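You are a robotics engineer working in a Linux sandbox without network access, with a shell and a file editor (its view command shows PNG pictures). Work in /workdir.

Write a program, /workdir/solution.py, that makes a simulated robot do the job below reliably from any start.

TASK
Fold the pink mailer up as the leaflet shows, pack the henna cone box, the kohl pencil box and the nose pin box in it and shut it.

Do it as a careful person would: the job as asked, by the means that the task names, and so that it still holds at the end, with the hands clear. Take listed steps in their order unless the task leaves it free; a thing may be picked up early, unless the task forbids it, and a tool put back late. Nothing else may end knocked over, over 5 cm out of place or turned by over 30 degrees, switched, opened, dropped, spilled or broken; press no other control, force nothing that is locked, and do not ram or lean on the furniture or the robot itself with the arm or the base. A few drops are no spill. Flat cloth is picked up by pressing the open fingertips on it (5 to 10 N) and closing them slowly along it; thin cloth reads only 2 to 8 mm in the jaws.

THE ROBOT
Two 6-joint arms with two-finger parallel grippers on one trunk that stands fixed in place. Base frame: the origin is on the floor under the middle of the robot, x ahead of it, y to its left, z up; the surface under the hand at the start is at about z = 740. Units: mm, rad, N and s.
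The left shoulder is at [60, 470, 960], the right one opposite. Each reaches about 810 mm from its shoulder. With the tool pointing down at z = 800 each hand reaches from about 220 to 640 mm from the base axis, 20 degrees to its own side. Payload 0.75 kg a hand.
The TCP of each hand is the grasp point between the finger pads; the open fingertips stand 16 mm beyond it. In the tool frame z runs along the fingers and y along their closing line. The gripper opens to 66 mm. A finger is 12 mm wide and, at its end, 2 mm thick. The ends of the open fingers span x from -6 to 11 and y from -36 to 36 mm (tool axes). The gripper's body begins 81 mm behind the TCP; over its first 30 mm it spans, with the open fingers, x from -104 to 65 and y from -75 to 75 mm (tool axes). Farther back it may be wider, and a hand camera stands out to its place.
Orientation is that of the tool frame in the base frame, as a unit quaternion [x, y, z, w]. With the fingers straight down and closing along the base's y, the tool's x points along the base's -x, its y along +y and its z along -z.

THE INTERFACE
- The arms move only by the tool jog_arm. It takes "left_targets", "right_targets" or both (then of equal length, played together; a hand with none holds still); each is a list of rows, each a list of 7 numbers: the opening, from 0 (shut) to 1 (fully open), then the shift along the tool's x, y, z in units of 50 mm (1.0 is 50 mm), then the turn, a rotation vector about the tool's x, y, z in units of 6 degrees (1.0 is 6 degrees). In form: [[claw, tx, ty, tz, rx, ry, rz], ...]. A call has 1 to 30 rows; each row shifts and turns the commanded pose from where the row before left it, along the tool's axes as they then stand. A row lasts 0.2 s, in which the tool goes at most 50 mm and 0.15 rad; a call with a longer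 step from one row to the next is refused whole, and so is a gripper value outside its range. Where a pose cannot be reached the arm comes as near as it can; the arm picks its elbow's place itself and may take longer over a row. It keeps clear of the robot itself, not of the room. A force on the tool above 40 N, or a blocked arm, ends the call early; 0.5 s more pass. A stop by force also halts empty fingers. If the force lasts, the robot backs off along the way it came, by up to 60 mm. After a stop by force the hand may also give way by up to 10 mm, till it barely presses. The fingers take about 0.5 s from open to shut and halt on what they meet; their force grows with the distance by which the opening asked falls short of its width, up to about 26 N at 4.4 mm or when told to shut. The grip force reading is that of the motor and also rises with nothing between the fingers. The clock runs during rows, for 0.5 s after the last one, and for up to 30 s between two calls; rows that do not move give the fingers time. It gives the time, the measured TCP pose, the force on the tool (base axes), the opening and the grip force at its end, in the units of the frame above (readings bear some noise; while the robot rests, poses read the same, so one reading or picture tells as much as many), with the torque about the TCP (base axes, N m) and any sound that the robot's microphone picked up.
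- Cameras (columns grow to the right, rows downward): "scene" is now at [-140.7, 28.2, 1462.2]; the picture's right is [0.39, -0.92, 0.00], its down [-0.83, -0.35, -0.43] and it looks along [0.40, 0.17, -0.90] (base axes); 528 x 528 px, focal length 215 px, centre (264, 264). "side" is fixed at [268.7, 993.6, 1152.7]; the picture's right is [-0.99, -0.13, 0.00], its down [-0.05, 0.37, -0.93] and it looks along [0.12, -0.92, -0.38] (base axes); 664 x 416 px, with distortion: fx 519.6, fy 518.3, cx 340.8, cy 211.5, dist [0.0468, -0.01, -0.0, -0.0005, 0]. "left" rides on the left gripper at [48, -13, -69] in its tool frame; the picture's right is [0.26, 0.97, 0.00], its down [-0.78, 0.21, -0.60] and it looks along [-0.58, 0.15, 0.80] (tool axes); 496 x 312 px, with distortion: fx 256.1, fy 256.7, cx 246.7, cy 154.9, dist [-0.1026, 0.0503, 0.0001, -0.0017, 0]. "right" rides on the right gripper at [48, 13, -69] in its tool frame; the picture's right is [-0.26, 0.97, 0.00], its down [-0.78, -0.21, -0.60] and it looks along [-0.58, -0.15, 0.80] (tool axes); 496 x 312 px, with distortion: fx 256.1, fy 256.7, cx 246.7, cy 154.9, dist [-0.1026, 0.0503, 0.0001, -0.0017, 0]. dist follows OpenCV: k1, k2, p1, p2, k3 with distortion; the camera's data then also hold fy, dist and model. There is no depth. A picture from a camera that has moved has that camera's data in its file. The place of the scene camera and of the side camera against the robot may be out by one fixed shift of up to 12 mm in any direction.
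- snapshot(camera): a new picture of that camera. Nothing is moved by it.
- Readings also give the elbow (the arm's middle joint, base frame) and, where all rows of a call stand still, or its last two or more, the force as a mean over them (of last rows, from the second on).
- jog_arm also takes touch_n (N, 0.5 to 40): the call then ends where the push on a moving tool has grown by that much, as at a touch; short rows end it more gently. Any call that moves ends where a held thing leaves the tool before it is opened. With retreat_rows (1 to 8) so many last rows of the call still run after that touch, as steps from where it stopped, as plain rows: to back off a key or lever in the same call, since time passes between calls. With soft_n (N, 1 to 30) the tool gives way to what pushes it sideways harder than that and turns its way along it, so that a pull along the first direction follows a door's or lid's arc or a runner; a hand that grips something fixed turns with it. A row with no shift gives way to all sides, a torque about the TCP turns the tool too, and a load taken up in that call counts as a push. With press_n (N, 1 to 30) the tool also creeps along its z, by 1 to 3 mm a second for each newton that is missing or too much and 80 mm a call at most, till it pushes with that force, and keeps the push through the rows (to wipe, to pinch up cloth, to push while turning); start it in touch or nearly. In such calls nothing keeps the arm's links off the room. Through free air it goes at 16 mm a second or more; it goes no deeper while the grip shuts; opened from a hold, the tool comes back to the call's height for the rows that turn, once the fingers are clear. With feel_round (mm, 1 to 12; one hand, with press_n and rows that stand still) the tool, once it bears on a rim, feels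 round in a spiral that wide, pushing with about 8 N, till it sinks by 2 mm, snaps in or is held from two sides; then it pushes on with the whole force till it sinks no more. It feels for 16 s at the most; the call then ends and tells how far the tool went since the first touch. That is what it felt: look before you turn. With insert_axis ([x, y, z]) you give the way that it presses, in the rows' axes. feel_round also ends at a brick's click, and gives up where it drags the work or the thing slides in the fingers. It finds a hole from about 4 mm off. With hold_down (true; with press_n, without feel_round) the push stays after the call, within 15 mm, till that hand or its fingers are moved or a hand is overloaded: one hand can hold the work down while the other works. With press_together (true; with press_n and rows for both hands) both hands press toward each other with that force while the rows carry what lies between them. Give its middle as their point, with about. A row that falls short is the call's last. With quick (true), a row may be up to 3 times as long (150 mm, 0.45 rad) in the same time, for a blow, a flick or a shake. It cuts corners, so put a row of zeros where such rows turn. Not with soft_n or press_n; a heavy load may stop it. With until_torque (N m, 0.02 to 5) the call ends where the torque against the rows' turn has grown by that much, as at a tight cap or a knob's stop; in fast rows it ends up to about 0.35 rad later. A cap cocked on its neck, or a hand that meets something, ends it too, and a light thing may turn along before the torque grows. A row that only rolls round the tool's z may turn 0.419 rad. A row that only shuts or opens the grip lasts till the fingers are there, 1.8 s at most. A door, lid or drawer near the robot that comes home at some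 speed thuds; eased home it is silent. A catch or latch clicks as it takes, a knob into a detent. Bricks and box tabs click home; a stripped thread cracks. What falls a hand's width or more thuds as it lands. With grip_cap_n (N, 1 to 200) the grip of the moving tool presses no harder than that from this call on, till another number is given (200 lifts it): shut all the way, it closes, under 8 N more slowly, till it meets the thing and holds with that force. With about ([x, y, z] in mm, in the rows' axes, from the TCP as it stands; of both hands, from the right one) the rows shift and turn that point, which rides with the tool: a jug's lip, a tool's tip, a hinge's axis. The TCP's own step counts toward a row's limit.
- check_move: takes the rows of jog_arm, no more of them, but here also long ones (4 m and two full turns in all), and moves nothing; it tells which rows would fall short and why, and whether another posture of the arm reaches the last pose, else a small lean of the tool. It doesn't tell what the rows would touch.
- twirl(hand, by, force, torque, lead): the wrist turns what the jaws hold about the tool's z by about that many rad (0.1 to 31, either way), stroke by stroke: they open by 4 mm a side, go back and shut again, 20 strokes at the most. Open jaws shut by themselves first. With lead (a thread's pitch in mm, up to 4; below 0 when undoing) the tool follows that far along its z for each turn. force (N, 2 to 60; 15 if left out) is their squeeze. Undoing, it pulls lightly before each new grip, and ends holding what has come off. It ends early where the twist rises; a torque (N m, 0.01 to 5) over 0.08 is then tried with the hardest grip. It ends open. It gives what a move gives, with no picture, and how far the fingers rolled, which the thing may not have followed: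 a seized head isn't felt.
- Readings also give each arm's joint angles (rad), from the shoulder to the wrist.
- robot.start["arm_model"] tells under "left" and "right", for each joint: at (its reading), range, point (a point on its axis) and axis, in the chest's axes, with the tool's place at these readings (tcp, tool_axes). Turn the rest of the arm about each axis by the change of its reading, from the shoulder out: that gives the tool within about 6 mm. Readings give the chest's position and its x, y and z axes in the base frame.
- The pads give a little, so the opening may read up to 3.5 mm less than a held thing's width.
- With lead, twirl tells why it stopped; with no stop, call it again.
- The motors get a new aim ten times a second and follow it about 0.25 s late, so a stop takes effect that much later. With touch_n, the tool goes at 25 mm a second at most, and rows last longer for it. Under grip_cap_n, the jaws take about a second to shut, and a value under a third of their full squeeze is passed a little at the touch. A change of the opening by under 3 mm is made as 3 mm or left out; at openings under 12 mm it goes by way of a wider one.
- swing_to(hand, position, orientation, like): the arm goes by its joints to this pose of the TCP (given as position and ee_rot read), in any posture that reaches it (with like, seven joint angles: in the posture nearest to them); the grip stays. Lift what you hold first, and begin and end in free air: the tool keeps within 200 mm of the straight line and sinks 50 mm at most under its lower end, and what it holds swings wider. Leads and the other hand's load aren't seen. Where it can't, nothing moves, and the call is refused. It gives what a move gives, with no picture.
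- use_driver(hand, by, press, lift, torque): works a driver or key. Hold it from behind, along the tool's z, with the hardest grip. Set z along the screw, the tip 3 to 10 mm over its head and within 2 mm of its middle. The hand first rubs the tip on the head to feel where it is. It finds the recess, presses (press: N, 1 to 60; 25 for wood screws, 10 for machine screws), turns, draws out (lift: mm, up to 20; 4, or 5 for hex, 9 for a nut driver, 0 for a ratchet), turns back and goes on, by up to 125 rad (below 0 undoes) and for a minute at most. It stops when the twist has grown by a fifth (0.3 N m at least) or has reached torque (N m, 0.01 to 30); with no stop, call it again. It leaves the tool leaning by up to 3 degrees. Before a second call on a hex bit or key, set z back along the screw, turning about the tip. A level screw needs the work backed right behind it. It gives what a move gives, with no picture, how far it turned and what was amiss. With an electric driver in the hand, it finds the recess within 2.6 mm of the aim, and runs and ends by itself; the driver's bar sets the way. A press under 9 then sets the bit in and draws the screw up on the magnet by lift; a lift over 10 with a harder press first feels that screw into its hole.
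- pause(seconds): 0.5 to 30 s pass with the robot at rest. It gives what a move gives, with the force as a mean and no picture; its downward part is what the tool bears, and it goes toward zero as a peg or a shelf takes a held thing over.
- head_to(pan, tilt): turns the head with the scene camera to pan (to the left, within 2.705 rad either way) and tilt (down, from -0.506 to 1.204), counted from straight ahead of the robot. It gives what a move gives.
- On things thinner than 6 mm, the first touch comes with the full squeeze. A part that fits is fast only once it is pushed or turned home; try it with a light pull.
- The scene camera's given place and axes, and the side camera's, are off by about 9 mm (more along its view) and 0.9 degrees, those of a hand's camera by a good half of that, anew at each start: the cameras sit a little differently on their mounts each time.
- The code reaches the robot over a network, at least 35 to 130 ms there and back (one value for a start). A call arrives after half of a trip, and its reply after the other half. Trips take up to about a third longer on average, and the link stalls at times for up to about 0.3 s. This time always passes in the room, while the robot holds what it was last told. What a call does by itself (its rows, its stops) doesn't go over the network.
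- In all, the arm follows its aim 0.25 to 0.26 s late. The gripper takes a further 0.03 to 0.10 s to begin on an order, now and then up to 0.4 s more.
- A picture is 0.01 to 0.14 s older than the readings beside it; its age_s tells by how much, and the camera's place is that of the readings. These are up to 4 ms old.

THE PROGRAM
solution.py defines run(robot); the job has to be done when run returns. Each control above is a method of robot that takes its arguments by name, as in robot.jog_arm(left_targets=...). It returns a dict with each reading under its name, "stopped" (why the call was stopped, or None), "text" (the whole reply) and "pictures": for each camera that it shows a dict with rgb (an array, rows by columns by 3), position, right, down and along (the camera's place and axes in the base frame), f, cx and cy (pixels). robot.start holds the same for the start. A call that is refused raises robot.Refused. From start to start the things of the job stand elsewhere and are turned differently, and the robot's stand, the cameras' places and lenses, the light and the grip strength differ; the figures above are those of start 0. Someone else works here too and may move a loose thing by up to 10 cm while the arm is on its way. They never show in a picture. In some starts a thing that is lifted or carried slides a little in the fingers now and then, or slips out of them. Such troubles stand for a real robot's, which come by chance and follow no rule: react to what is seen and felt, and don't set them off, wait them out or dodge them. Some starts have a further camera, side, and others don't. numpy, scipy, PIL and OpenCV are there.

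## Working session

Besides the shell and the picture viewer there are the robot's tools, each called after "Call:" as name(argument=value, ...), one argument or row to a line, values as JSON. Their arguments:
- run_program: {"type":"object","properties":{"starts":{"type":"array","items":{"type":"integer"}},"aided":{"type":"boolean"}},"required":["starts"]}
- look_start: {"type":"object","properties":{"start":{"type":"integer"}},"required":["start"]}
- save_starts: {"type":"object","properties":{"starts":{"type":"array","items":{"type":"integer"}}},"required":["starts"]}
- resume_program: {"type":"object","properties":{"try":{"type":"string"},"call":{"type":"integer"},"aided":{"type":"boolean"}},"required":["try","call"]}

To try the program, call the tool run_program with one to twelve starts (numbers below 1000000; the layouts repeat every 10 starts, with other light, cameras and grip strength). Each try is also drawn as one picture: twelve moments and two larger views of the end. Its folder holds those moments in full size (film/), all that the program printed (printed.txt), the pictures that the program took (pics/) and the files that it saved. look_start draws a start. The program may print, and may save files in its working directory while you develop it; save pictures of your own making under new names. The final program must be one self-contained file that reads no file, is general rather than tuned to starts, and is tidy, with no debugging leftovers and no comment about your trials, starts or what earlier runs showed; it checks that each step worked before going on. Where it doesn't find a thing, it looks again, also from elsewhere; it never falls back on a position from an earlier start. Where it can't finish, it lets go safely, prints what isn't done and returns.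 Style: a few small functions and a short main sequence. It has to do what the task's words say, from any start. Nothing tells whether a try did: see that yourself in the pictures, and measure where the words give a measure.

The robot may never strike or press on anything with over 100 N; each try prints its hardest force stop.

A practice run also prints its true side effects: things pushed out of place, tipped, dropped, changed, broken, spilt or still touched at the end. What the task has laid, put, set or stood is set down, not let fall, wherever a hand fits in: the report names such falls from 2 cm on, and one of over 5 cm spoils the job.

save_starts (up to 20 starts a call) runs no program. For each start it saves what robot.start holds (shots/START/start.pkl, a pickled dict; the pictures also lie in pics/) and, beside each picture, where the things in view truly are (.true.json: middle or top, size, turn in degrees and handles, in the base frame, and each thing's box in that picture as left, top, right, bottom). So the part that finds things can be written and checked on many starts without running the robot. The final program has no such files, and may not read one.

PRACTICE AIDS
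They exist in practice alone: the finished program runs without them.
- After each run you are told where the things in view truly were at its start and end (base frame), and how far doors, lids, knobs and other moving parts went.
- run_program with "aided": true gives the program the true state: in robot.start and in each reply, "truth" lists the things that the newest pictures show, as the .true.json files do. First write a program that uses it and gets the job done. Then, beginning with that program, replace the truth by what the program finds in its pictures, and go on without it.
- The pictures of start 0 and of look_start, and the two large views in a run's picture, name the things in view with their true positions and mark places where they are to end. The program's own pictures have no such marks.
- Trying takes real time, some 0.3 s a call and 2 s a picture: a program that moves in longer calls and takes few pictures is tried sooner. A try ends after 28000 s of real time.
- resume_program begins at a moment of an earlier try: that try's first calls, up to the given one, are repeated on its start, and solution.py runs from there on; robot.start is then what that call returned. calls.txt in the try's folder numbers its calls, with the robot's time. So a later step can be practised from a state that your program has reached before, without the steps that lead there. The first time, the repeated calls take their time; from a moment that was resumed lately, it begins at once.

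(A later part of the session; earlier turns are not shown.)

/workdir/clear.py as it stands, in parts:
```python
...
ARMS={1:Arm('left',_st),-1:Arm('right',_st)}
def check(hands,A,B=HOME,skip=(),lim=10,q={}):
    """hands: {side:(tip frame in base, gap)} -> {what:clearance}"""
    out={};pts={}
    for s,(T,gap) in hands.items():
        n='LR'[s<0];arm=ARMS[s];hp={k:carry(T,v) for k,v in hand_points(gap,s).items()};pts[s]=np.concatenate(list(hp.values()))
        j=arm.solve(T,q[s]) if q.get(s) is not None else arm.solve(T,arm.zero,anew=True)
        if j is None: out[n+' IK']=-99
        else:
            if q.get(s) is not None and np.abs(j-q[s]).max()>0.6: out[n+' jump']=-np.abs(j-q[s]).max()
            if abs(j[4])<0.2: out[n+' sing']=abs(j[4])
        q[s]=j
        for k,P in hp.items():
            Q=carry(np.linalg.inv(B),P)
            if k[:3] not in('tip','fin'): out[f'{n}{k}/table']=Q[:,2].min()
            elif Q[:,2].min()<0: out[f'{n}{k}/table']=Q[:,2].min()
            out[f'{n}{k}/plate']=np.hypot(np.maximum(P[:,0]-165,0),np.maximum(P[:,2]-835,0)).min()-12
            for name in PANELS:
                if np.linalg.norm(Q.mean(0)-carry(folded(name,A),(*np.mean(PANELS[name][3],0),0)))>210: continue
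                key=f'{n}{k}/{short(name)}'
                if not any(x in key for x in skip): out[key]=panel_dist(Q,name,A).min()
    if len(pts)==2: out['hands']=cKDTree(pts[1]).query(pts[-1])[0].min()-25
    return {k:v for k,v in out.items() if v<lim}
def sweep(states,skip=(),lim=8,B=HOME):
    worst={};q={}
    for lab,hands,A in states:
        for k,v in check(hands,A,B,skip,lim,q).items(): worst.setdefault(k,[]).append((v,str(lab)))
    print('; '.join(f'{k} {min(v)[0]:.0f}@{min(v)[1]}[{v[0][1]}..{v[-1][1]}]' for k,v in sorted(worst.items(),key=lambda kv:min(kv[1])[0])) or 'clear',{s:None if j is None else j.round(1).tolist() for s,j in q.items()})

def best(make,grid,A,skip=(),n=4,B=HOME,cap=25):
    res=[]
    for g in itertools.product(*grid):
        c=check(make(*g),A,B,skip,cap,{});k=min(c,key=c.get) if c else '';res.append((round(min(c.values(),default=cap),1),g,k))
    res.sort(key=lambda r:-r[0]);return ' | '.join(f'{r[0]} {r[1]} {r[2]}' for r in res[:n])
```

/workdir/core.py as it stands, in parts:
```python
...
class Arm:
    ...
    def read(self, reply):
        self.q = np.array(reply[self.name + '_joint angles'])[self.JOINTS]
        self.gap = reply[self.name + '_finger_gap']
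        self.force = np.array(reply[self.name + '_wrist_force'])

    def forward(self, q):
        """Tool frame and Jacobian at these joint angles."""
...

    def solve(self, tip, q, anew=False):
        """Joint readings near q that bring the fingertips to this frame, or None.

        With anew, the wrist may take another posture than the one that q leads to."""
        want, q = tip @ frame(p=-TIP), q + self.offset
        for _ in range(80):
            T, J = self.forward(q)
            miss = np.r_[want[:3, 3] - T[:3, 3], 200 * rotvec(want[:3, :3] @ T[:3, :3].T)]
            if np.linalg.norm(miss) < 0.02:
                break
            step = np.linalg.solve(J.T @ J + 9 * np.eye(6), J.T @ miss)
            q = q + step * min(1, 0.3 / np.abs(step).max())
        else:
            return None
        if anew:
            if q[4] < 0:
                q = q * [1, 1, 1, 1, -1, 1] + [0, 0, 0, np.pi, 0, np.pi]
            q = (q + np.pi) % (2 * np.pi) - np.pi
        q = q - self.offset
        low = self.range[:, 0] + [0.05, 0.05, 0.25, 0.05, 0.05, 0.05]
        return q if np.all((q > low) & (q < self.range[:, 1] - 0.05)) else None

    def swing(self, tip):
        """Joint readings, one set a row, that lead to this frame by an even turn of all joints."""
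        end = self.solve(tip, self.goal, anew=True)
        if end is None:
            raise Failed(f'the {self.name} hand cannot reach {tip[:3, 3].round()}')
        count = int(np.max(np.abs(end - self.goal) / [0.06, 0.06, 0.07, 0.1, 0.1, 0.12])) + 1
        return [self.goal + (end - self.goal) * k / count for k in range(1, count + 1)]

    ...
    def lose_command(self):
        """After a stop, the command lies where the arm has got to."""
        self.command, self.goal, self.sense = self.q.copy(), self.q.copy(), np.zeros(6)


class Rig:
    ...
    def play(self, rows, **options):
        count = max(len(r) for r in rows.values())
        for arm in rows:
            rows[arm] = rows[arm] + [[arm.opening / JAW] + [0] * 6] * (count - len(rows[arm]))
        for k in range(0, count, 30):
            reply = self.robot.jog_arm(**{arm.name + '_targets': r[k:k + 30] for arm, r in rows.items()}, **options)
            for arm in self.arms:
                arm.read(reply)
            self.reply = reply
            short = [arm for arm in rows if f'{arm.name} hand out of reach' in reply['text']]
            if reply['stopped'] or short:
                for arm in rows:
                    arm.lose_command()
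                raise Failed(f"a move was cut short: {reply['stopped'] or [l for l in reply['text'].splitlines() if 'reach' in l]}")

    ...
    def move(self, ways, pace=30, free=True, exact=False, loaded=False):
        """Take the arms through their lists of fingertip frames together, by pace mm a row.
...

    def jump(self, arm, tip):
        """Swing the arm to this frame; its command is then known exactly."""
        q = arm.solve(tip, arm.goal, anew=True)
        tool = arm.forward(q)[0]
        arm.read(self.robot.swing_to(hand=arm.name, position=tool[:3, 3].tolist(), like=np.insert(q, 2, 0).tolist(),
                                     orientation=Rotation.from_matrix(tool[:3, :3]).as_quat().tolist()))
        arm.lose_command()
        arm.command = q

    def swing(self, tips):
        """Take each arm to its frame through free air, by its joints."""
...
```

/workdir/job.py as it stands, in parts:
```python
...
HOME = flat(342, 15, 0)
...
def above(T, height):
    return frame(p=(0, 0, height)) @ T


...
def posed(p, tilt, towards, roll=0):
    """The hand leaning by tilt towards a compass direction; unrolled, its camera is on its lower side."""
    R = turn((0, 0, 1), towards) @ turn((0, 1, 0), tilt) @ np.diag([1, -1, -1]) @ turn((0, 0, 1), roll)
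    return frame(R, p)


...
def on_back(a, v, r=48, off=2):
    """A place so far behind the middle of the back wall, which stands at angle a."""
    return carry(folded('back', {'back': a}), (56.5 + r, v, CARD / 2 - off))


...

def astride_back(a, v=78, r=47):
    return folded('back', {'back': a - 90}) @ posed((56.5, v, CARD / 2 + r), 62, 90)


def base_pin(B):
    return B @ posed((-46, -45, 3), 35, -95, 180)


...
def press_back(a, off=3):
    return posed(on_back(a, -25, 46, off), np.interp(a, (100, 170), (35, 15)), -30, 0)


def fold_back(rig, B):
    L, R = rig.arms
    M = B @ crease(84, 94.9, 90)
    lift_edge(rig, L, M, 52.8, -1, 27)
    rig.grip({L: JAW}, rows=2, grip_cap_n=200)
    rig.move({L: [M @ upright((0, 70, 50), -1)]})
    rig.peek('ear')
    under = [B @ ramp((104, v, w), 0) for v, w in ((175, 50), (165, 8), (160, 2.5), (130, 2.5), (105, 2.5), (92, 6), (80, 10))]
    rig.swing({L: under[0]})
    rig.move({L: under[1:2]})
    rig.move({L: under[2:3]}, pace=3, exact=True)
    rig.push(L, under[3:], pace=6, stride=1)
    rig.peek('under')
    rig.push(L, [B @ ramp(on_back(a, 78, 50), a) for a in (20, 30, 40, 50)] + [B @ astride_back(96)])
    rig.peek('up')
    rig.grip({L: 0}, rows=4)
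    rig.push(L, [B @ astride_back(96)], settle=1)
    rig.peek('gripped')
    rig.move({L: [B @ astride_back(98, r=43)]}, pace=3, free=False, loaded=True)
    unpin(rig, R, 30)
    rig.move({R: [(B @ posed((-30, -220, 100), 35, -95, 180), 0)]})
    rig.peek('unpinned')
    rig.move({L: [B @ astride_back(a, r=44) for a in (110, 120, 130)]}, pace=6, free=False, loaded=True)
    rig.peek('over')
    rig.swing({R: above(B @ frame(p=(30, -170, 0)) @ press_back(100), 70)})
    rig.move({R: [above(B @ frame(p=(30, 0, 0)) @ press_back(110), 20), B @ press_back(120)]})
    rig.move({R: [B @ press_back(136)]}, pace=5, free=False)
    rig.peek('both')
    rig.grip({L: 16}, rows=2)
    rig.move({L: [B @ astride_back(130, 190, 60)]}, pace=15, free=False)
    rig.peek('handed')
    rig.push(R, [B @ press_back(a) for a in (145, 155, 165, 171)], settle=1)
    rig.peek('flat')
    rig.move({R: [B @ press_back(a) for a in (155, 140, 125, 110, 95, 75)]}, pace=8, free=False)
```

```bash
cd /workdir && python3 - <<'E'
s=open('core.py').read()
s=s.replace('''    def solve(self, tip, q, anew=False):''','''    def solve(self, tip, q, anew=0):''').replace("With anew, the wrist may take another posture than the one that q leads to.","With anew (1 or -1), the wrist is bent that way, whatever posture q leads to.")
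s=s.replace("            if q[4] < 0:\n","            if q[4] * anew < 0:\n")
s=s.replace("def jump(self, arm, tip):","def jump(self, arm, tip, wrist=1):").replace("        q = arm.solve(tip, arm.goal, anew=True)\n        tool = arm.forward(q)[0]","        q = arm.solve(tip, arm.goal, anew=wrist)\n        tool = arm.forward(q)[0]")
s=s.replace("        arm.lose_command()\n        arm.command = q","        arm.lose_command()\n        arm.command, arm.load = q, np.zeros(6)")
open('core.py','w').write(s)
s=open('job.py').read()
s=s.replace("def astride_back(a, v=78, r=47)","def astride_back(a, v=79, r=47)").replace("CARD / 2 + r), 62, 90)","CARD / 2 + r), 60, 90)")
s=s.replace("np.interp(a, (100, 170), (35, 15)), -30, 0)","np.interp(a, (85, 130, 170), (55, 30, 15)), -50, 0)")
s=s.replace("    rig.swing({L: under[0]})\n","    rig.jump(L, above(under[0], 130), -1)\n    rig.move({L: under[:1]})\n")
s=s.replace("(110, 120, 130)]","(107, 116, 125)]").replace("astride_back(130, 190, 60)","astride_back(125, 190, 60)").replace("B @ press_back(120)]})","B @ press_back(115)]})").replace("press_back(136)","press_back(132)").replace("110, 95, 75)]","110, 95, 82)]")
open('job.py','w').write(s)
s=open('clear.py').read().replace("arm.solve(T,arm.zero,anew=True)","arm.solve(T,arm.zero,anew=W[s])").replace("def check(","W={1:1,-1:1}\ndef check(")
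open('clear.py','w').write(s)
E
cat > t1.py <<'E'
from clear import *
H=HOME;W[1]=-1
sweep([(a,{1:(H@astride_back(a),3),**({-1:(base_pin(H),66)} if a<100 else {})},{'back':a}) for a in (96,99,110,120,125)],skip=('Ltip','Lfin','Rtip'))
sweep([(a,{1:(H@astride_back(125),3),-1:(H@press_back(a),0)},{'back':125}) for a in (115,125)],skip=('L','Rtip'))
sweep([(a,{-1:(H@press_back(a),0)},{'back':max(a,89)}) for a in (82,95,110,130,150,171)],skip=('L','Rtip'))
for a in (82,95):print(best(lambda t,az,roll,v:{-1:(H@posed(on_back(a,v,46,3),t,az,roll),0)},((30,40,50,60),(-30,-50,-70),(-90,-45,0,45,90),(-25,-50)),{'back':max(a,89)},skip=('tip','fin'),n=6))
E
python3 t1.py
```

```text
Rfin+/base 3@96[96..99]; Rfin-/front 3@96[96..99]; Lrail/Lw 6@120[96..125] {1: [0.7, 0.7, 2.2, -0.7, -0.9, -0.5], -1: [0.9, 0.6, 1.9, 1.5, 0.3, 1.2]}
Rfin+/back 5@125[125..125]; Rfin+/lid 6@125[125..125] {1: [0.7, 0.7, 2.2, -0.7, -0.9, -0.5], -1: [0.8, 0.9, 1.2, 0.6, 1.1, -1.8]}
Rrail/Rw 0@82[82..110]; Rfin+/back 0@95[82..130]; Rfin+/lid 1@95[82..130]; Rd405/flap 3@82[82..95]; Rfin-/back 4@95[95..110]; Rfin-/lid 6@95[95..110] {-1: [0.9, 0.9, 1.2, 0.3, 1.0, -1.5]}
13.4 (60, -50, -90, -50) Rrail/Rw | 6.6 (40, -30, -45, -50) Rd405/lid | 6.0 (60, -50, -45, -50) Rd405/Rw | 3.6 (60, -50, 0, -50) Rrail/Rw | 2.4 (60, -50, -90, -25) Rd405/Rw | 0.6 (50, -50, -90, -25) Rd405/Rw
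19.3 (60, -50, -90, -50) Rrail/Rw | 11.0 (40, -30, -45, -50) Rd405/lid | 9.2 (60, -50, -45, -50) Rd405/Rw | 7.1 (50, -50, -90, -50) Rrail/lid | 3.8 (60, -70, -90, -50) Rrail/Rw | 3.1 (60, -50, 0, -50) Rrail/Rw
```

```bash
cd /workdir && ls && cat core.py
```

```text
__pycache__
ba.pkl
ba.py
cal1.py
clear.py
core.py
dev.py
fing.py
fing2.py
fing3.py
fitk.py
job.py
lay.py
lg.py
lib0.py
montage.py
pics
runs
shots
show.py
solution.py
start0
t1.py
t2.py
t3.py
t4.py
t5.py
t6.py
v
import itertools

import cv2
import numpy as np
from scipy.ndimage import map_coordinates
from scipy.optimize import least_squares
from scipy.spatial.transform import Rotation

TABLE = 740.0
CARD = 3.0
JAW = 66.0
TIP = np.array([3.7, 0.0, 16.0])        # middle of the fingertips in the tool frame
SIDE = {'left': 1, 'right': -1}


class Failed(Exception):
    """A step could not be done."""


# ---------------------------------------------------------------- geometry

def unit(a):
    return np.asarray(a, float) / np.linalg.norm(a)


def spin(vector):
    return cv2.Rodrigues(np.asarray(vector, float))[0]


def turn(axis, degrees):
    return spin(unit(axis) * np.radians(degrees))


def rotvec(R):
    return Rotation.from_matrix(R).as_rotvec()


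def frame(R=np.eye(3), p=(0, 0, 0)):
    T = np.eye(4)
    T[:3, :3], T[:3, 3] = R, p
    return T


def flat(x, y, yaw, z=TABLE):
    return frame(turn((0, 0, 1), yaw), (x, y, z))


def carry(T, points):
    return np.asarray(points, float) @ T[:3, :3].T + T[:3, 3]


def nudge(T, x):
    """T shifted by x[:3] and turned by x[3:] (mm at an arm of 200 mm)."""
    return frame(spin(x[3:6] / 200) @ T[:3, :3], T[:3, 3] + x[:3])


def squared(columns):
    U, _, V = np.linalg.svd(np.array(columns, float).T)
    return U @ V


def between(A, B, t):
    R = spin(rotvec(B[:3, :3] @ A[:3, :3].T) * t) @ A[:3, :3]
    return frame(R, A[:3, 3] * (1 - t) + B[:3, 3] * t)


def apart(A, B):
    return np.linalg.norm(A[:3, 3] - B[:3, 3]), np.linalg.norm(rotvec(A[:3, :3] @ B[:3, :3].T))


# ---------------------------------------------------------------- arms

class Arm:
    """One arm: its kinematics, its measured faults and the state of its command."""
    JOINTS = [0, 1, 3, 4, 5, 6]
    LAG = np.array([[-2.5, -5.5, -13, -3, -5.5, -2], [2.5, 0, 2.5, 3, 4.5, 2]]) / 1000
    GIVE = np.array([60, 30, 25, 45, 35, 60]) / 1000
    STIFFNESS = np.array([110, 300, 330, 80, 160, 15]) * 1000.0

    def __init__(self, name, start):
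        model, chest = start['arm_model'][name], np.array([0, 0, 960.0])
        self.name, self.side = name, SIDE[name]
        self.zero = np.array(model['at'])[self.JOINTS]
        self.range = np.array(model['range'])[self.JOINTS]
        self.pivots = np.array(model['point'])[self.JOINTS] + chest
        self.axes = np.array([unit(a) for a in np.array(model['axis'])[self.JOINTS]])
        self.rest = frame(squared(model['tool_axes']), model['tcp'] + chest)
        self.offset = np.zeros(6)           # true joint angles less their readings
        self.mount = None                   # the camera in the tool frame
        self.command = self.zero.copy()     # joint angles last commanded
        self.goal = self.zero.copy()        # joint readings last aimed at
        self.sense = np.zeros(6)            # way in which each joint last moved
        self.load = np.zeros(6)             # what is commanded on top, to push
        self.lag = self.LAG.copy()          # how far each joint trails, going back and going on
        self.run = np.zeros(6)              # how far each joint has gone since it last turned back
        self.opening = JAW
        self.read(start)

    def read(self, reply):
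        self.q = np.array(reply[self.name + '_joint angles'])[self.JOINTS]
        self.gap = reply[self.name + '_finger_gap']
        self.force = np.array(reply[self.name + '_wrist_force'])

    def forward(self, q):
        """Tool frame and Jacobian at these joint angles."""
        R, t, axes, pivots = np.eye(3), np.zeros(3), [], []
        for axis, pivot, angle in zip(self.axes, self.pivots, q - self.zero):
            axes.append(R @ axis)
            pivots.append(R @ pivot + t)
            R = R @ spin(axis * angle)
            t = pivots[-1] - R @ pivot
        T = frame(R, t) @ self.rest
        return T, np.vstack([np.cross(axes, T[:3, 3] - pivots).T, 200 * np.transpose(axes)])

    def tool(self, q):
        return self.forward(q + self.offset)[0]

    def tip(self, q=None):
        """True frame of the fingertips."""
        return self.tool(self.q if q is None else q) @ frame(p=TIP)

    def solve(self, tip, q, anew=0):
        """Joint readings near q that bring the fingertips to this frame, or None.

        With anew (1 or -1), the wrist is bent that way, whatever posture q leads to."""
        want, q = tip @ frame(p=-TIP), q + self.offset
        for _ in range(80):
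            T, J = self.forward(q)
            miss = np.r_[want[:3, 3] - T[:3, 3], 200 * rotvec(want[:3, :3] @ T[:3, :3].T)]
            if np.linalg.norm(miss) < 0.02:
                break
            step = np.linalg.solve(J.T @ J + 9 * np.eye(6), J.T @ miss)
            q = q + step * min(1, 0.3 / np.abs(step).max())
        else:
            return None
        if anew:
            if q[4] * anew < 0:
                q = q * [1, 1, 1, 1, -1, 1] + [0, 0, 0, np.pi, 0, np.pi]
            q = (q + np.pi) % (2 * np.pi) - np.pi
        q = q - self.offset
        low = self.range[:, 0] + [0.05, 0.05, 0.25, 0.05, 0.05, 0.05]
        return q if np.all((q > low) & (q < self.range[:, 1] - 0.05)) else None

    def swing(self, tip):
        """Joint readings, one set a row, that lead to this frame by an even turn of all joints."""
        end = self.solve(tip, self.goal, anew=True)
        if end is None:
            raise Failed(f'the {self.name} hand cannot reach {tip[:3, 3].round()}')
        count = int(np.max(np.abs(end - self.goal) / [0.06, 0.06, 0.07, 0.1, 0.1, 0.12])) + 1
        return [self.goal + (end - self.goal) * k / count for k in range(1, count + 1)]

    def follow(self, tip):
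        q = self.solve(tip, self.goal)
        if q is None:
            raise Failed(f'the {self.name} hand cannot reach {tip[:3, 3].round()}')
        return q

    def pressing(self, tip, force, point=None):
        """The frame to aim at so that the fingers, held up at this frame, push with that force."""
        q = self.follow(tip)
        tool, J = self.forward(q + self.offset)
        lever = (tip[:3, 3] if point is None else point) - tool[:3, 3]
        return self.tip(q + J.T @ np.r_[force, np.cross(lever, force) / 200] / self.STIFFNESS)

    def aim(self, q):
        """Command the joints to q, with their friction and sag allowed for; gives the tool's step."""
        step = np.where(np.abs(q - self.goal) > 3e-4, q - self.goal, 0)
        self.run = np.where(step * self.sense < 0, 0, self.run) + np.abs(step)
        self.sense = np.where(step, np.sign(step), self.sense)
        self.goal = self.goal + step
        wrist = carry(self.forward(self.goal)[0], (0, 0, -200)) - self.pivots[1]
        back, on = self.lag - np.outer([1, 0], [0, 8.8e-5 * np.hypot(*wrist[:2]), 0, 0, 0, 0])
        before = self.forward(self.command)[0]
        self.command = self.goal + (on + back) / 2 + self.sense * (on - back) / 2 + self.load
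        return before, self.forward(self.command)[0]

    def rows(self, before, after, count):
        rows = []
        for k in range(count):
            step = np.linalg.inv(between(before, after, k / count)) @ between(before, after, (k + 1) / count)
            rows.append([self.opening / JAW, *step[:3, 3] / 50, *rotvec(step[:3, :3]) / np.radians(6)])
        return np.array(rows).tolist()

    def learn(self):
        """After a move through free air, take what the joints lack of their goal as lag."""
        for lag, sense in zip(self.lag, (-1, 1)):
            lag += 0.25 * np.clip(self.goal - self.q, -0.006, 0.006) * (self.sense == sense) * (self.run > 0.02)
        self.run[:] = 0

    def trim(self):
        """Set the command to make up for what the joints lack of their goal."""
        miss = self.goal - self.q
        self.load = self.load + np.where(miss * self.sense > 0, miss, 0)
        self.sense = np.where(np.abs(miss) > 0.002, np.sign(miss), self.sense)

    def lose_command(self):
        """After a stop, the command lies where the arm has got to."""
        self.command, self.goal, self.sense = self.q.copy(), self.q.copy(), np.zeros(6)


class Rig:
    """The robot with its two arms."""

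    def __init__(self, robot):
        self.robot = robot
        self.left, self.right = self.arms = [Arm(name, robot.start) for name in SIDE]
        self.heard = ''

    def play(self, rows, **options):
        count = max(len(r) for r in rows.values())
        for arm in rows:
            rows[arm] = rows[arm] + [[arm.opening / JAW] + [0] * 6] * (count - len(rows[arm]))
        for k in range(0, count, 30):
            reply = self.robot.jog_arm(**{arm.name + '_targets': r[k:k + 30] for arm, r in rows.items()}, **options)
            for arm in self.arms:
                arm.read(reply)
            self.reply = reply
            short = [arm for arm in rows if f'{arm.name} hand out of reach' in reply['text']]
            if reply['stopped'] or short:
                for arm in rows:
                    arm.lose_command()
                raise Failed(f"a move was cut short: {reply['stopped'] or [l for l in reply['text'].splitlines() if 'reach' in l]}")

    def step(self, rows, goals, pace=48):
        """Add the rows that take the arms to these joint angles together, by pace mm a row at most."""
        steps = {arm: arm.aim(q) for arm, q in goals.items()}
        count = int(max(max(length / pace, angle / 0.14) for length, angle in (apart(*s) for s in steps.values()))) + 1
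        for arm, step in steps.items():
            rows.setdefault(arm, []).extend(arm.rows(*step, count))

    def move(self, ways, pace=30, free=True, exact=False, loaded=False):
        """Take the arms through their lists of fingertip frames together, by pace mm a row.

        A frame may come paired with the opening that the fingers take on the way to it."""
        rows, here = {}, {arm: arm.tip(arm.goal) for arm in ways}
        for arm in () if loaded else ways:
            arm.load = np.zeros(6)
        for k in range(max(len(way) for way in ways.values())):
            there = {arm: way[min(k, len(way) - 1)] for arm, way in ways.items()}
            for arm in ways:
                if isinstance(there[arm], tuple):
                    there[arm], arm.opening = there[arm]
            spans = [apart(here[arm], there[arm]) for arm in ways]
            count = int(max(max(length / pace, angle / min(0.1, pace / 100)) for length, angle in spans)) + 1
            for t in np.arange(1, count + 1) / count:
                self.step(rows, {arm: arm.follow(between(here[arm], there[arm], t)) for arm in ways}, min(48, 1.5 * pace))
            here = there
        self.play(rows)
        for arm in ways if free else ():
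            arm.learn()
        for _ in range(2 if exact else 0):
            off, rows = [arm for arm in ways if apart(arm.tip(), here[arm])[0] > 1.2], {}
            for arm in off:
                arm.trim()
                self.step(rows, {arm: arm.goal})
            if off:
                self.play(rows)

    def push(self, arm, way, pace=8, stride=2, settle=0):
        """Move against springy card, making up on the way for what the joints give under its load."""
        for part in [way[k:k + stride] for k in range(0, len(way), stride)] + [way[-1:]] * settle:
            self.move({arm: part}, pace, free=False, loaded=True)
            arm.load = np.clip(arm.load + arm.goal - arm.q, -arm.GIVE, arm.GIVE)

    def jump(self, arm, tip, wrist=1):
        """Swing the arm to this frame; its command is then known exactly."""
        q = arm.solve(tip, arm.goal, anew=wrist)
        tool = arm.forward(q)[0]
        arm.read(self.robot.swing_to(hand=arm.name, position=tool[:3, 3].tolist(), like=np.insert(q, 2, 0).tolist(),
                                     orientation=Rotation.from_matrix(tool[:3, :3]).as_quat().tolist()))
        arm.lose_command()
        arm.command, arm.load = q, np.zeros(6)

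    def swing(self, tips):
        """Take each arm to its frame through free air, by its joints."""
        rows = {}
        for arm, tip in tips.items():
            for q in arm.swing(tip):
                self.step(rows, {arm: q})
        self.play(rows)
        for arm in tips:
            arm.learn()

    def grip(self, openings, rows=4, **options):
        for arm, opening in openings.items():
            arm.opening = opening
        self.play({arm: [[arm.opening / JAW] + [0] * 6] * rows for arm in openings}, **options)

    def look(self, camera):
        return Picture(self.robot.snapshot(camera=camera)['pictures'][camera])


def hand(p, point=(0, 0, -1), camera=(-1, 0, 0)):
    """Fingertip frame at p, pointing that way, with the camera towards that side."""
    z = unit(point)
    y = unit(np.cross(z, camera))
    return frame(np.array([np.cross(y, z), y, z]).T, p)


# ---------------------------------------------------------------- pictures

class Picture:
    def __init__(self, data):
        self.data = data
        self.rgb = data['rgb'].astype(np.float32)
        self.place = frame(squared([data['right'], data['down'], data['along']]), data['position'])
        self.light = self.rgb.mean(2)
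        self.pink = self.rgb @ np.float32([1, -1.6, 0.6]) / (self.rgb.sum(2) + 30)

    def pixels(self, camera, points):
        """Where points show in the picture, for a camera in that frame; NaN out of view."""
        seen = (np.asarray(points, float) - camera[:3, 3]) @ camera[:3, :3]
        xy = seen[..., :2] / np.maximum(seen[..., 2:], 1e-3)
        xy[np.linalg.norm(xy, axis=-1) > 2.2] = np.nan
        x, y, d = xy[..., 0], xy[..., 1], self.data
        k1, k2, p1, p2, k3 = d.get('dist', np.zeros(5))
        r2 = x * x + y * y
        s = 1 + r2 * (k1 + r2 * (k2 + r2 * k3))
        return np.stack([d['f'] * (x * s + 2 * p1 * x * y + p2 * (r2 + 2 * x * x)) + d['cx'],
                         d.get('fy', d['f']) * (y * s + p1 * (r2 + 2 * y * y) + 2 * p2 * x * y) + d['cy']], -1)

    def normals(self, camera, points, along, outward):
        """Pixels of edge points, and the picture's directions across the edges, outwards."""
        at = self.pixels(camera, points)
        tangent = self.pixels(camera, points + 0.5 * along) - at
        normal = tangent[:, ::-1] * [1, -1] / (np.linalg.norm(tangent, axis=1, keepdims=True) + 1e-9)
        return at, normal * np.sign(((self.pixels(camera, points + outward) - at) * normal).sum(1))[:, None]


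def sample(image, pixels):
    at = np.nan_to_num(pixels, nan=-9) - 0.5
    return map_coordinates(image, [at[..., 1], at[..., 0]], order=1, cval=np.nan)


def steps_across(image, at, normal, reach, width, valid=None):
    """Place and size of the largest fall of the image along each normal."""
    t = np.arange(-reach - width, reach + width + 0.01, 0.5)
    line, k = at[:, None] + t[:, None] * normal[:, None], int(4 * width)
    values = sample(image, line)
    if valid is not None:
        values[~(sample(valid, line) > 0.5)] = np.nan
    fall = np.nan_to_num(values[:, :-k] - values[:, k:])
    best, size = fall.argmax(1), fall.max(1)
    weight = np.clip(fall - 0.6 * size[:, None], 0, None) * (np.abs(np.arange(fall.shape[1]) - best[:, None]) <= k)
    shift = (weight * t[k // 2:-k // 2]).sum(1) / (weight.sum(1) + 1e-9)
    return at + shift[:, None] * normal, np.where((best > 0) & (best < fall.shape[1] - 1), size, 0)


def finger_edges(gap):
    """Points, directions and outward sides of the fingers' outline, in the tool frame."""
    edges = []
    for s in (1, -1):
        for d in np.linspace(3, 38, 12):
            far, near = np.array([-0.358, s * 0.098, -1]), np.array([0.208, s * 0.416, -1])
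            edges.append([(-0.88, s * gap / 2, 16) + d * far, far, (-3, 0, 0)])
            edges.append([(8.71, s * (gap / 2 + 2.71), 16) + d * near, near, (0, 3 * s, 0)])
        edges += [[(x, s * gap / 2, 16), (1, 0, 0), (0, 0, 3)] for x in np.linspace(1, 6.7, 6)]
    return np.array(edges, float).transpose(1, 0, 2)


def find_mount(pictures, nominal, gap):
    """The camera's frame on the hand, from the outline of the open fingers."""
    picture, edges = pictures[0], finger_edges(gap)
    dark = -np.max([p.light for p in pictures], axis=0)
    soft = cv2.GaussianBlur(np.clip(dark, -110, -60), (0, 0), 2)
    shifts = np.array(list(itertools.product(np.arange(-15, 15.1, 1.5), repeat=3)))
    at, normal = picture.pixels(nominal, edges[0] - shifts[:, None]), picture.normals(nominal, *edges)[1]
    score = np.nansum(sample(soft, at - 4 * normal) - sample(soft, at + 4 * normal), axis=1)
    x = np.r_[shifts[score.argmax()], 0, 0, 0]
    for reach in (8, 4, 2, 2):
        at, normal = picture.normals(nudge(nominal, x), *edges)
        found, size = steps_across(dark, at, normal, reach, 1.5)
        x = least_squares(lambda x: np.r_[
            ((picture.pixels(nudge(nominal, x), edges[0]) - found) * normal).sum(1)[size > 30] / 0.3,
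            x[:3] / 5, x[3:] / 1.2], x, loss='soft_l1').x
    return nudge(nominal, x)


# ---------------------------------------------------------------- the flat blank

HALF_OUTLINE = np.array([
    (285, 0), (285, 67.6), (278.9, 75.3), (269.7, 81.9), (229, 82.3), (229, 87.5), (222, 88), (203.7, 140.6),
    (170.6, 140.8), (164.6, 138.6), (143.3, 123.3), (128.2, 106.9), (123.1, 91.7), (117.7, 94.8), (116, 122.5),
    (101.9, 147.7), (60, 147.7), (58.1, 146), (58.1, 161), (54.1, 163), (51, 230), (40, 230), (38, 232.5),
    (21, 232.5), (19, 230), (-19, 230), (-21, 232.5), (-38, 232.5), (-40, 230), (-51, 230), (-54.1, 163),
    (-58.1, 161), (-58.1, 146), (-60, 147.7), (-101.9, 147.7), (-116, 122.5), (-117.7, 94.8), (-119.6, 94),
    (-119.6, 10), (-110, 5)])
OUTLINE = np.r_[HALF_OUTLINE, HALF_OUTLINE[:0:-1] * [1, -1]]


def outline_edges(polygon, spacing=5):
    edges = []
    for a, b in zip(polygon, np.roll(polygon, -1, 0)):
        count, d = int(np.linalg.norm(b - a) / spacing), unit(b - a)
        if count > 1 and min(abs(a[1]), abs(b[1])) < 232:
            edges += [[(*(a + (b - a) * k / count), CARD), (*d, 0), (d[1], -d[0], 0)] for k in range(1, count)]
    return np.array(edges).transpose(1, 0, 2)


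def plan_view(picture, camera, image, z, step=4):
    """The image as seen from above on the level z, and the place of each of its cells."""
    x, y = np.meshgrid(np.arange(100, 800, step), np.arange(-620, 680, step), indexing='ij')
    places = np.stack([x, y, np.full(x.shape, z)], -1).astype(float)
    return sample(image, picture.pixels(camera, places)), places


def spot_blank(picture):
    """Rough frame of the flat blank in a picture of the scene camera."""
    red, green, blue = picture.rgb.transpose(2, 0, 1)
    bare = np.nanmedian(plan_view(picture, picture.place, np.where(picture.light > 120, picture.pink, np.nan), TABLE)[0])
    pink = (picture.pink > bare + 0.03) & (blue > 0.5 * red) & (green > 0.45 * red) & (picture.light > 80)
    evidence = np.where(pink, 1, np.where(picture.light > 110, -1, 0)).astype(np.float32)
    view, places = plan_view(picture, picture.place, evidence, TABLE + CARD)
    view, best = np.nan_to_num(view), (0, None)
    for yaw in range(-180, 180, 3):
        shape = np.zeros((161, 161), np.float32)
        corners = OUTLINE @ turn((0, 0, 1), yaw)[:2, :2].T / 4 + 80
        cv2.fillPoly(shape, [np.round(corners[:, ::-1]).astype(np.int32)], 1)
        score = cv2.filter2D(view, -1, shape, borderType=cv2.BORDER_CONSTANT) / shape.sum()
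        if score.max() > best[0]:
            best = score.max(), flat(*places.reshape(-1, 3)[score.argmax(), :2], yaw)
    return best[1] if best[0] > 0.45 else None


def blank_edges(picture, camera, reach):
    """Points of the blank's outline, their pixels and normals, for a camera in the blank's frame."""
    points, along, outward = outline_edges(OUTLINE)
    points[((camera[:3, 3] - points) * outward).sum(1) > 0, 2] = CARD / 2
    at, normal = picture.normals(camera, points, along, outward)
    lit = cv2.blur(picture.rgb.max(2), (5, 5)) > 0.4 * np.percentile(picture.rgb.max(2), 80)
    found, size = steps_across(picture.pink, at, normal, reach, 2, lit.astype(np.float32))
    good = size > 0.04
    return points[good], found[good], normal[good]


def misses(picture, camera, points, found, normal):
    return np.nan_to_num(((picture.pixels(camera, points) - found) * normal).sum(1))


def fit_view(picture, camera):
    """Edges of the blank in a hand's picture, starting from a rough camera frame."""
    best = None
    for first in (36, 24, 14):
        fitted = camera
        for reach in (first, 14, 8, 5, 3):
            edges = blank_edges(picture, fitted, reach)
            x = least_squares(lambda x: np.r_[misses(picture, nudge(fitted, x), *edges), 0.05 * x],
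                              np.zeros(6), loss='cauchy', f_scale=reach / 5, max_nfev=15).x
            fitted = nudge(fitted, x)
        close = np.abs(misses(picture, fitted, *edges)) < 0.7
        if best is None or close.sum() > len(best[0]):
            best = [e[close] for e in edges]
    return best


def calibrate(views, blank):
    """Fit the blank's frame and the joint offsets of both arms to (arm, joints, picture) views."""
    edges = [fit_view(picture, np.linalg.inv(blank) @ arm.tool(q) @ arm.mount) for arm, q, picture in views]
    arms = list(dict.fromkeys(view[0] for view in views))

    def placed(x):
        return nudge(blank, np.r_[x[:2], 0, 0, 0, x[2]])

    def residuals(x):
        own, out = dict(zip(arms, x[3:].reshape(-1, 12))), [x[:3] / 20]
        for (arm, q, picture), seen in zip(views, edges):
            tool = arm.forward(q + own[arm][:6] / 200)[0]
            camera = np.linalg.inv(placed(x)) @ tool @ nudge(arm.mount, own[arm][6:])
            out.append(misses(picture, camera, *seen) / 3)
        return np.concatenate(out + [own[arm] / [3, 3, 3, 8, 8, 8, 0.4, 0.4, 0.4, 1, 1, 1] for arm in arms])

    fit = least_squares(residuals, np.zeros(3 + 12 * len(arms)), loss='soft_l1', f_scale=0.5, max_nfev=30)
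    for arm, own in zip(arms, fit.x[3:].reshape(-1, 12)):
        arm.offset, arm.mount = own[:6] / 200, nudge(arm.mount, own[6:])
    return placed(fit.x)


def park(rig, arm):
    return hand((330, arm.side * 330, 980), camera=(-1, 0, 0))


def reachable(arm, tip):
    """The frame, drawn in towards the shoulder as far as is needed."""
    inward = unit([60 - tip[0, 3], 470 * arm.side - tip[1, 3], 0])
    for shift in range(0, 300, 15):
        moved = frame(tip[:3, :3], tip[:3, 3] + shift * inward)
        if arm.solve(moved, arm.goal, anew=True) is not None:
            return moved
    raise Failed('no view of the mailer is within reach')


def survey(rig):
    """Find the flat blank, and calibrate both arms and their cameras on it."""
    for arm in rig.arms:
        rig.jump(arm, park(rig, arm))
    rig.robot.head_to(pan=0.0, tilt=1.0)
    blank = spot_blank(rig.look('scene'))
    if blank is None:
        raise Failed('the mailer is not to be seen')
    views = []
    for arm in rig.arms:
        s, own = arm.side, []
        for p, point, camera in (((70, 90 * s, 210), (-0.3, -0.2 * s, -1), (-1, 0, 0)),
                                 ((-20, 170 * s, 130), (0, -1.0 * s, -1), (-1, 0, 0)),
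                                 ((30, 130 * s, 110), (0.4, -0.8 * s, -1), (0, 0, 1)),
                                 ((20, 120 * s, 110), (0, 0, -1), (-0.3, s, 0)),
                                 ((0, 100 * s, 140), (0.4, 0, -1), (-1, 0, 0))):
            tip = hand(carry(blank, p), point, camera)
            rig.swing({arm: reachable(arm, tip)})
            picture = rig.look(arm.name)
            own.append((arm, arm.q, picture))
        mounts = [np.linalg.inv(arm.tool(q)) @ picture.place for _, q, picture in own]
        nominal = frame(squared(np.mean(mounts, 0)[:3, :3].T), np.mean(mounts, 0)[:3, 3])
        arm.mount = find_mount([view[2] for view in own], nominal, JAW)
        views += own
        rig.swing({arm: park(rig, arm)})
    return calibrate(views, blank)


# ---------------------------------------------------------------- the mailer as it folds

def mailer_panels():
    """Name: (parent, point on the hinge, axis, outline on the flat blank)."""
    def strip(u0, u1, v):
        return [(u0, -v), (u1, -v), (u1, v), (u0, v)]
    panels = {'base': (None, (0, 0), (1, 0), strip(-56.5, 56.5, 98.3)),
              'front': ('base', (-56.5, 0), (0, 1), strip(-119.6, -56.5, 94.9)),
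              'back': ('base', (56.5, 0), (0, -1), strip(56.5, 119.6, 94.9)),
              'lid': ('back', (119.6, 0), (0, -1), strip(119.6, 229.2, 87.5)),
              'flap': ('lid', (229.2, 0), (0, -1), [(229.2, -82.3), (269.7, -81.9), (285, -67.6), (285, 67.6),
                                                    (269.7, 81.9), (229.2, 82.3)])}
    ear = np.array([(60, 94.9), (117.7, 94.9), (116, 122.5), (101.9, 147.7), (60, 147.7)])
    for name, parent, v, outline in (
            ('outer', 'base', 98.3, [(-58.1, 98.3), (58.1, 98.3), (58.1, 161.4), (-58.1, 161.4)]),
            ('top', 'outer', 161.4, [(-55, 161.4), (55, 161.4), (54, 168), (-54, 168)]),
            ('inner', 'top', 168, [(-54, 168), (54, 168), (51, 230.2), (-51, 230.2)]),
            ('front ear', 'front', 94.9, (ear * [-1, 1])[::-1]), ('back ear', 'back', 94.9, ear),
            ('wing', 'lid', 86.9, [(123.1, 86.9), (222, 86.9), (203.7, 140.6), (170.6, 140.8), (143.3, 123.3),
                                   (128.2, 106.9)])):
        for s in (1, -1):
            panels[name, s] = (parent if parent in panels else (parent, s), (0, s * v), (s, 0),
                               (np.array(outline) * [1, s])[::s])
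    return panels


PANELS = mailer_panels()


def folded(name, angles):
    """The frame that takes a panel from the flat blank to its place at these hinge angles."""
    parent, pivot, axis, _ = PANELS[name]
    if parent is None:
        return np.eye(4)
    R, pivot = turn((*axis, 0), angles.get(name, 0)), np.array([*pivot, CARD / 2])
    return folded(parent, angles) @ frame(R, pivot - R @ pivot)
```

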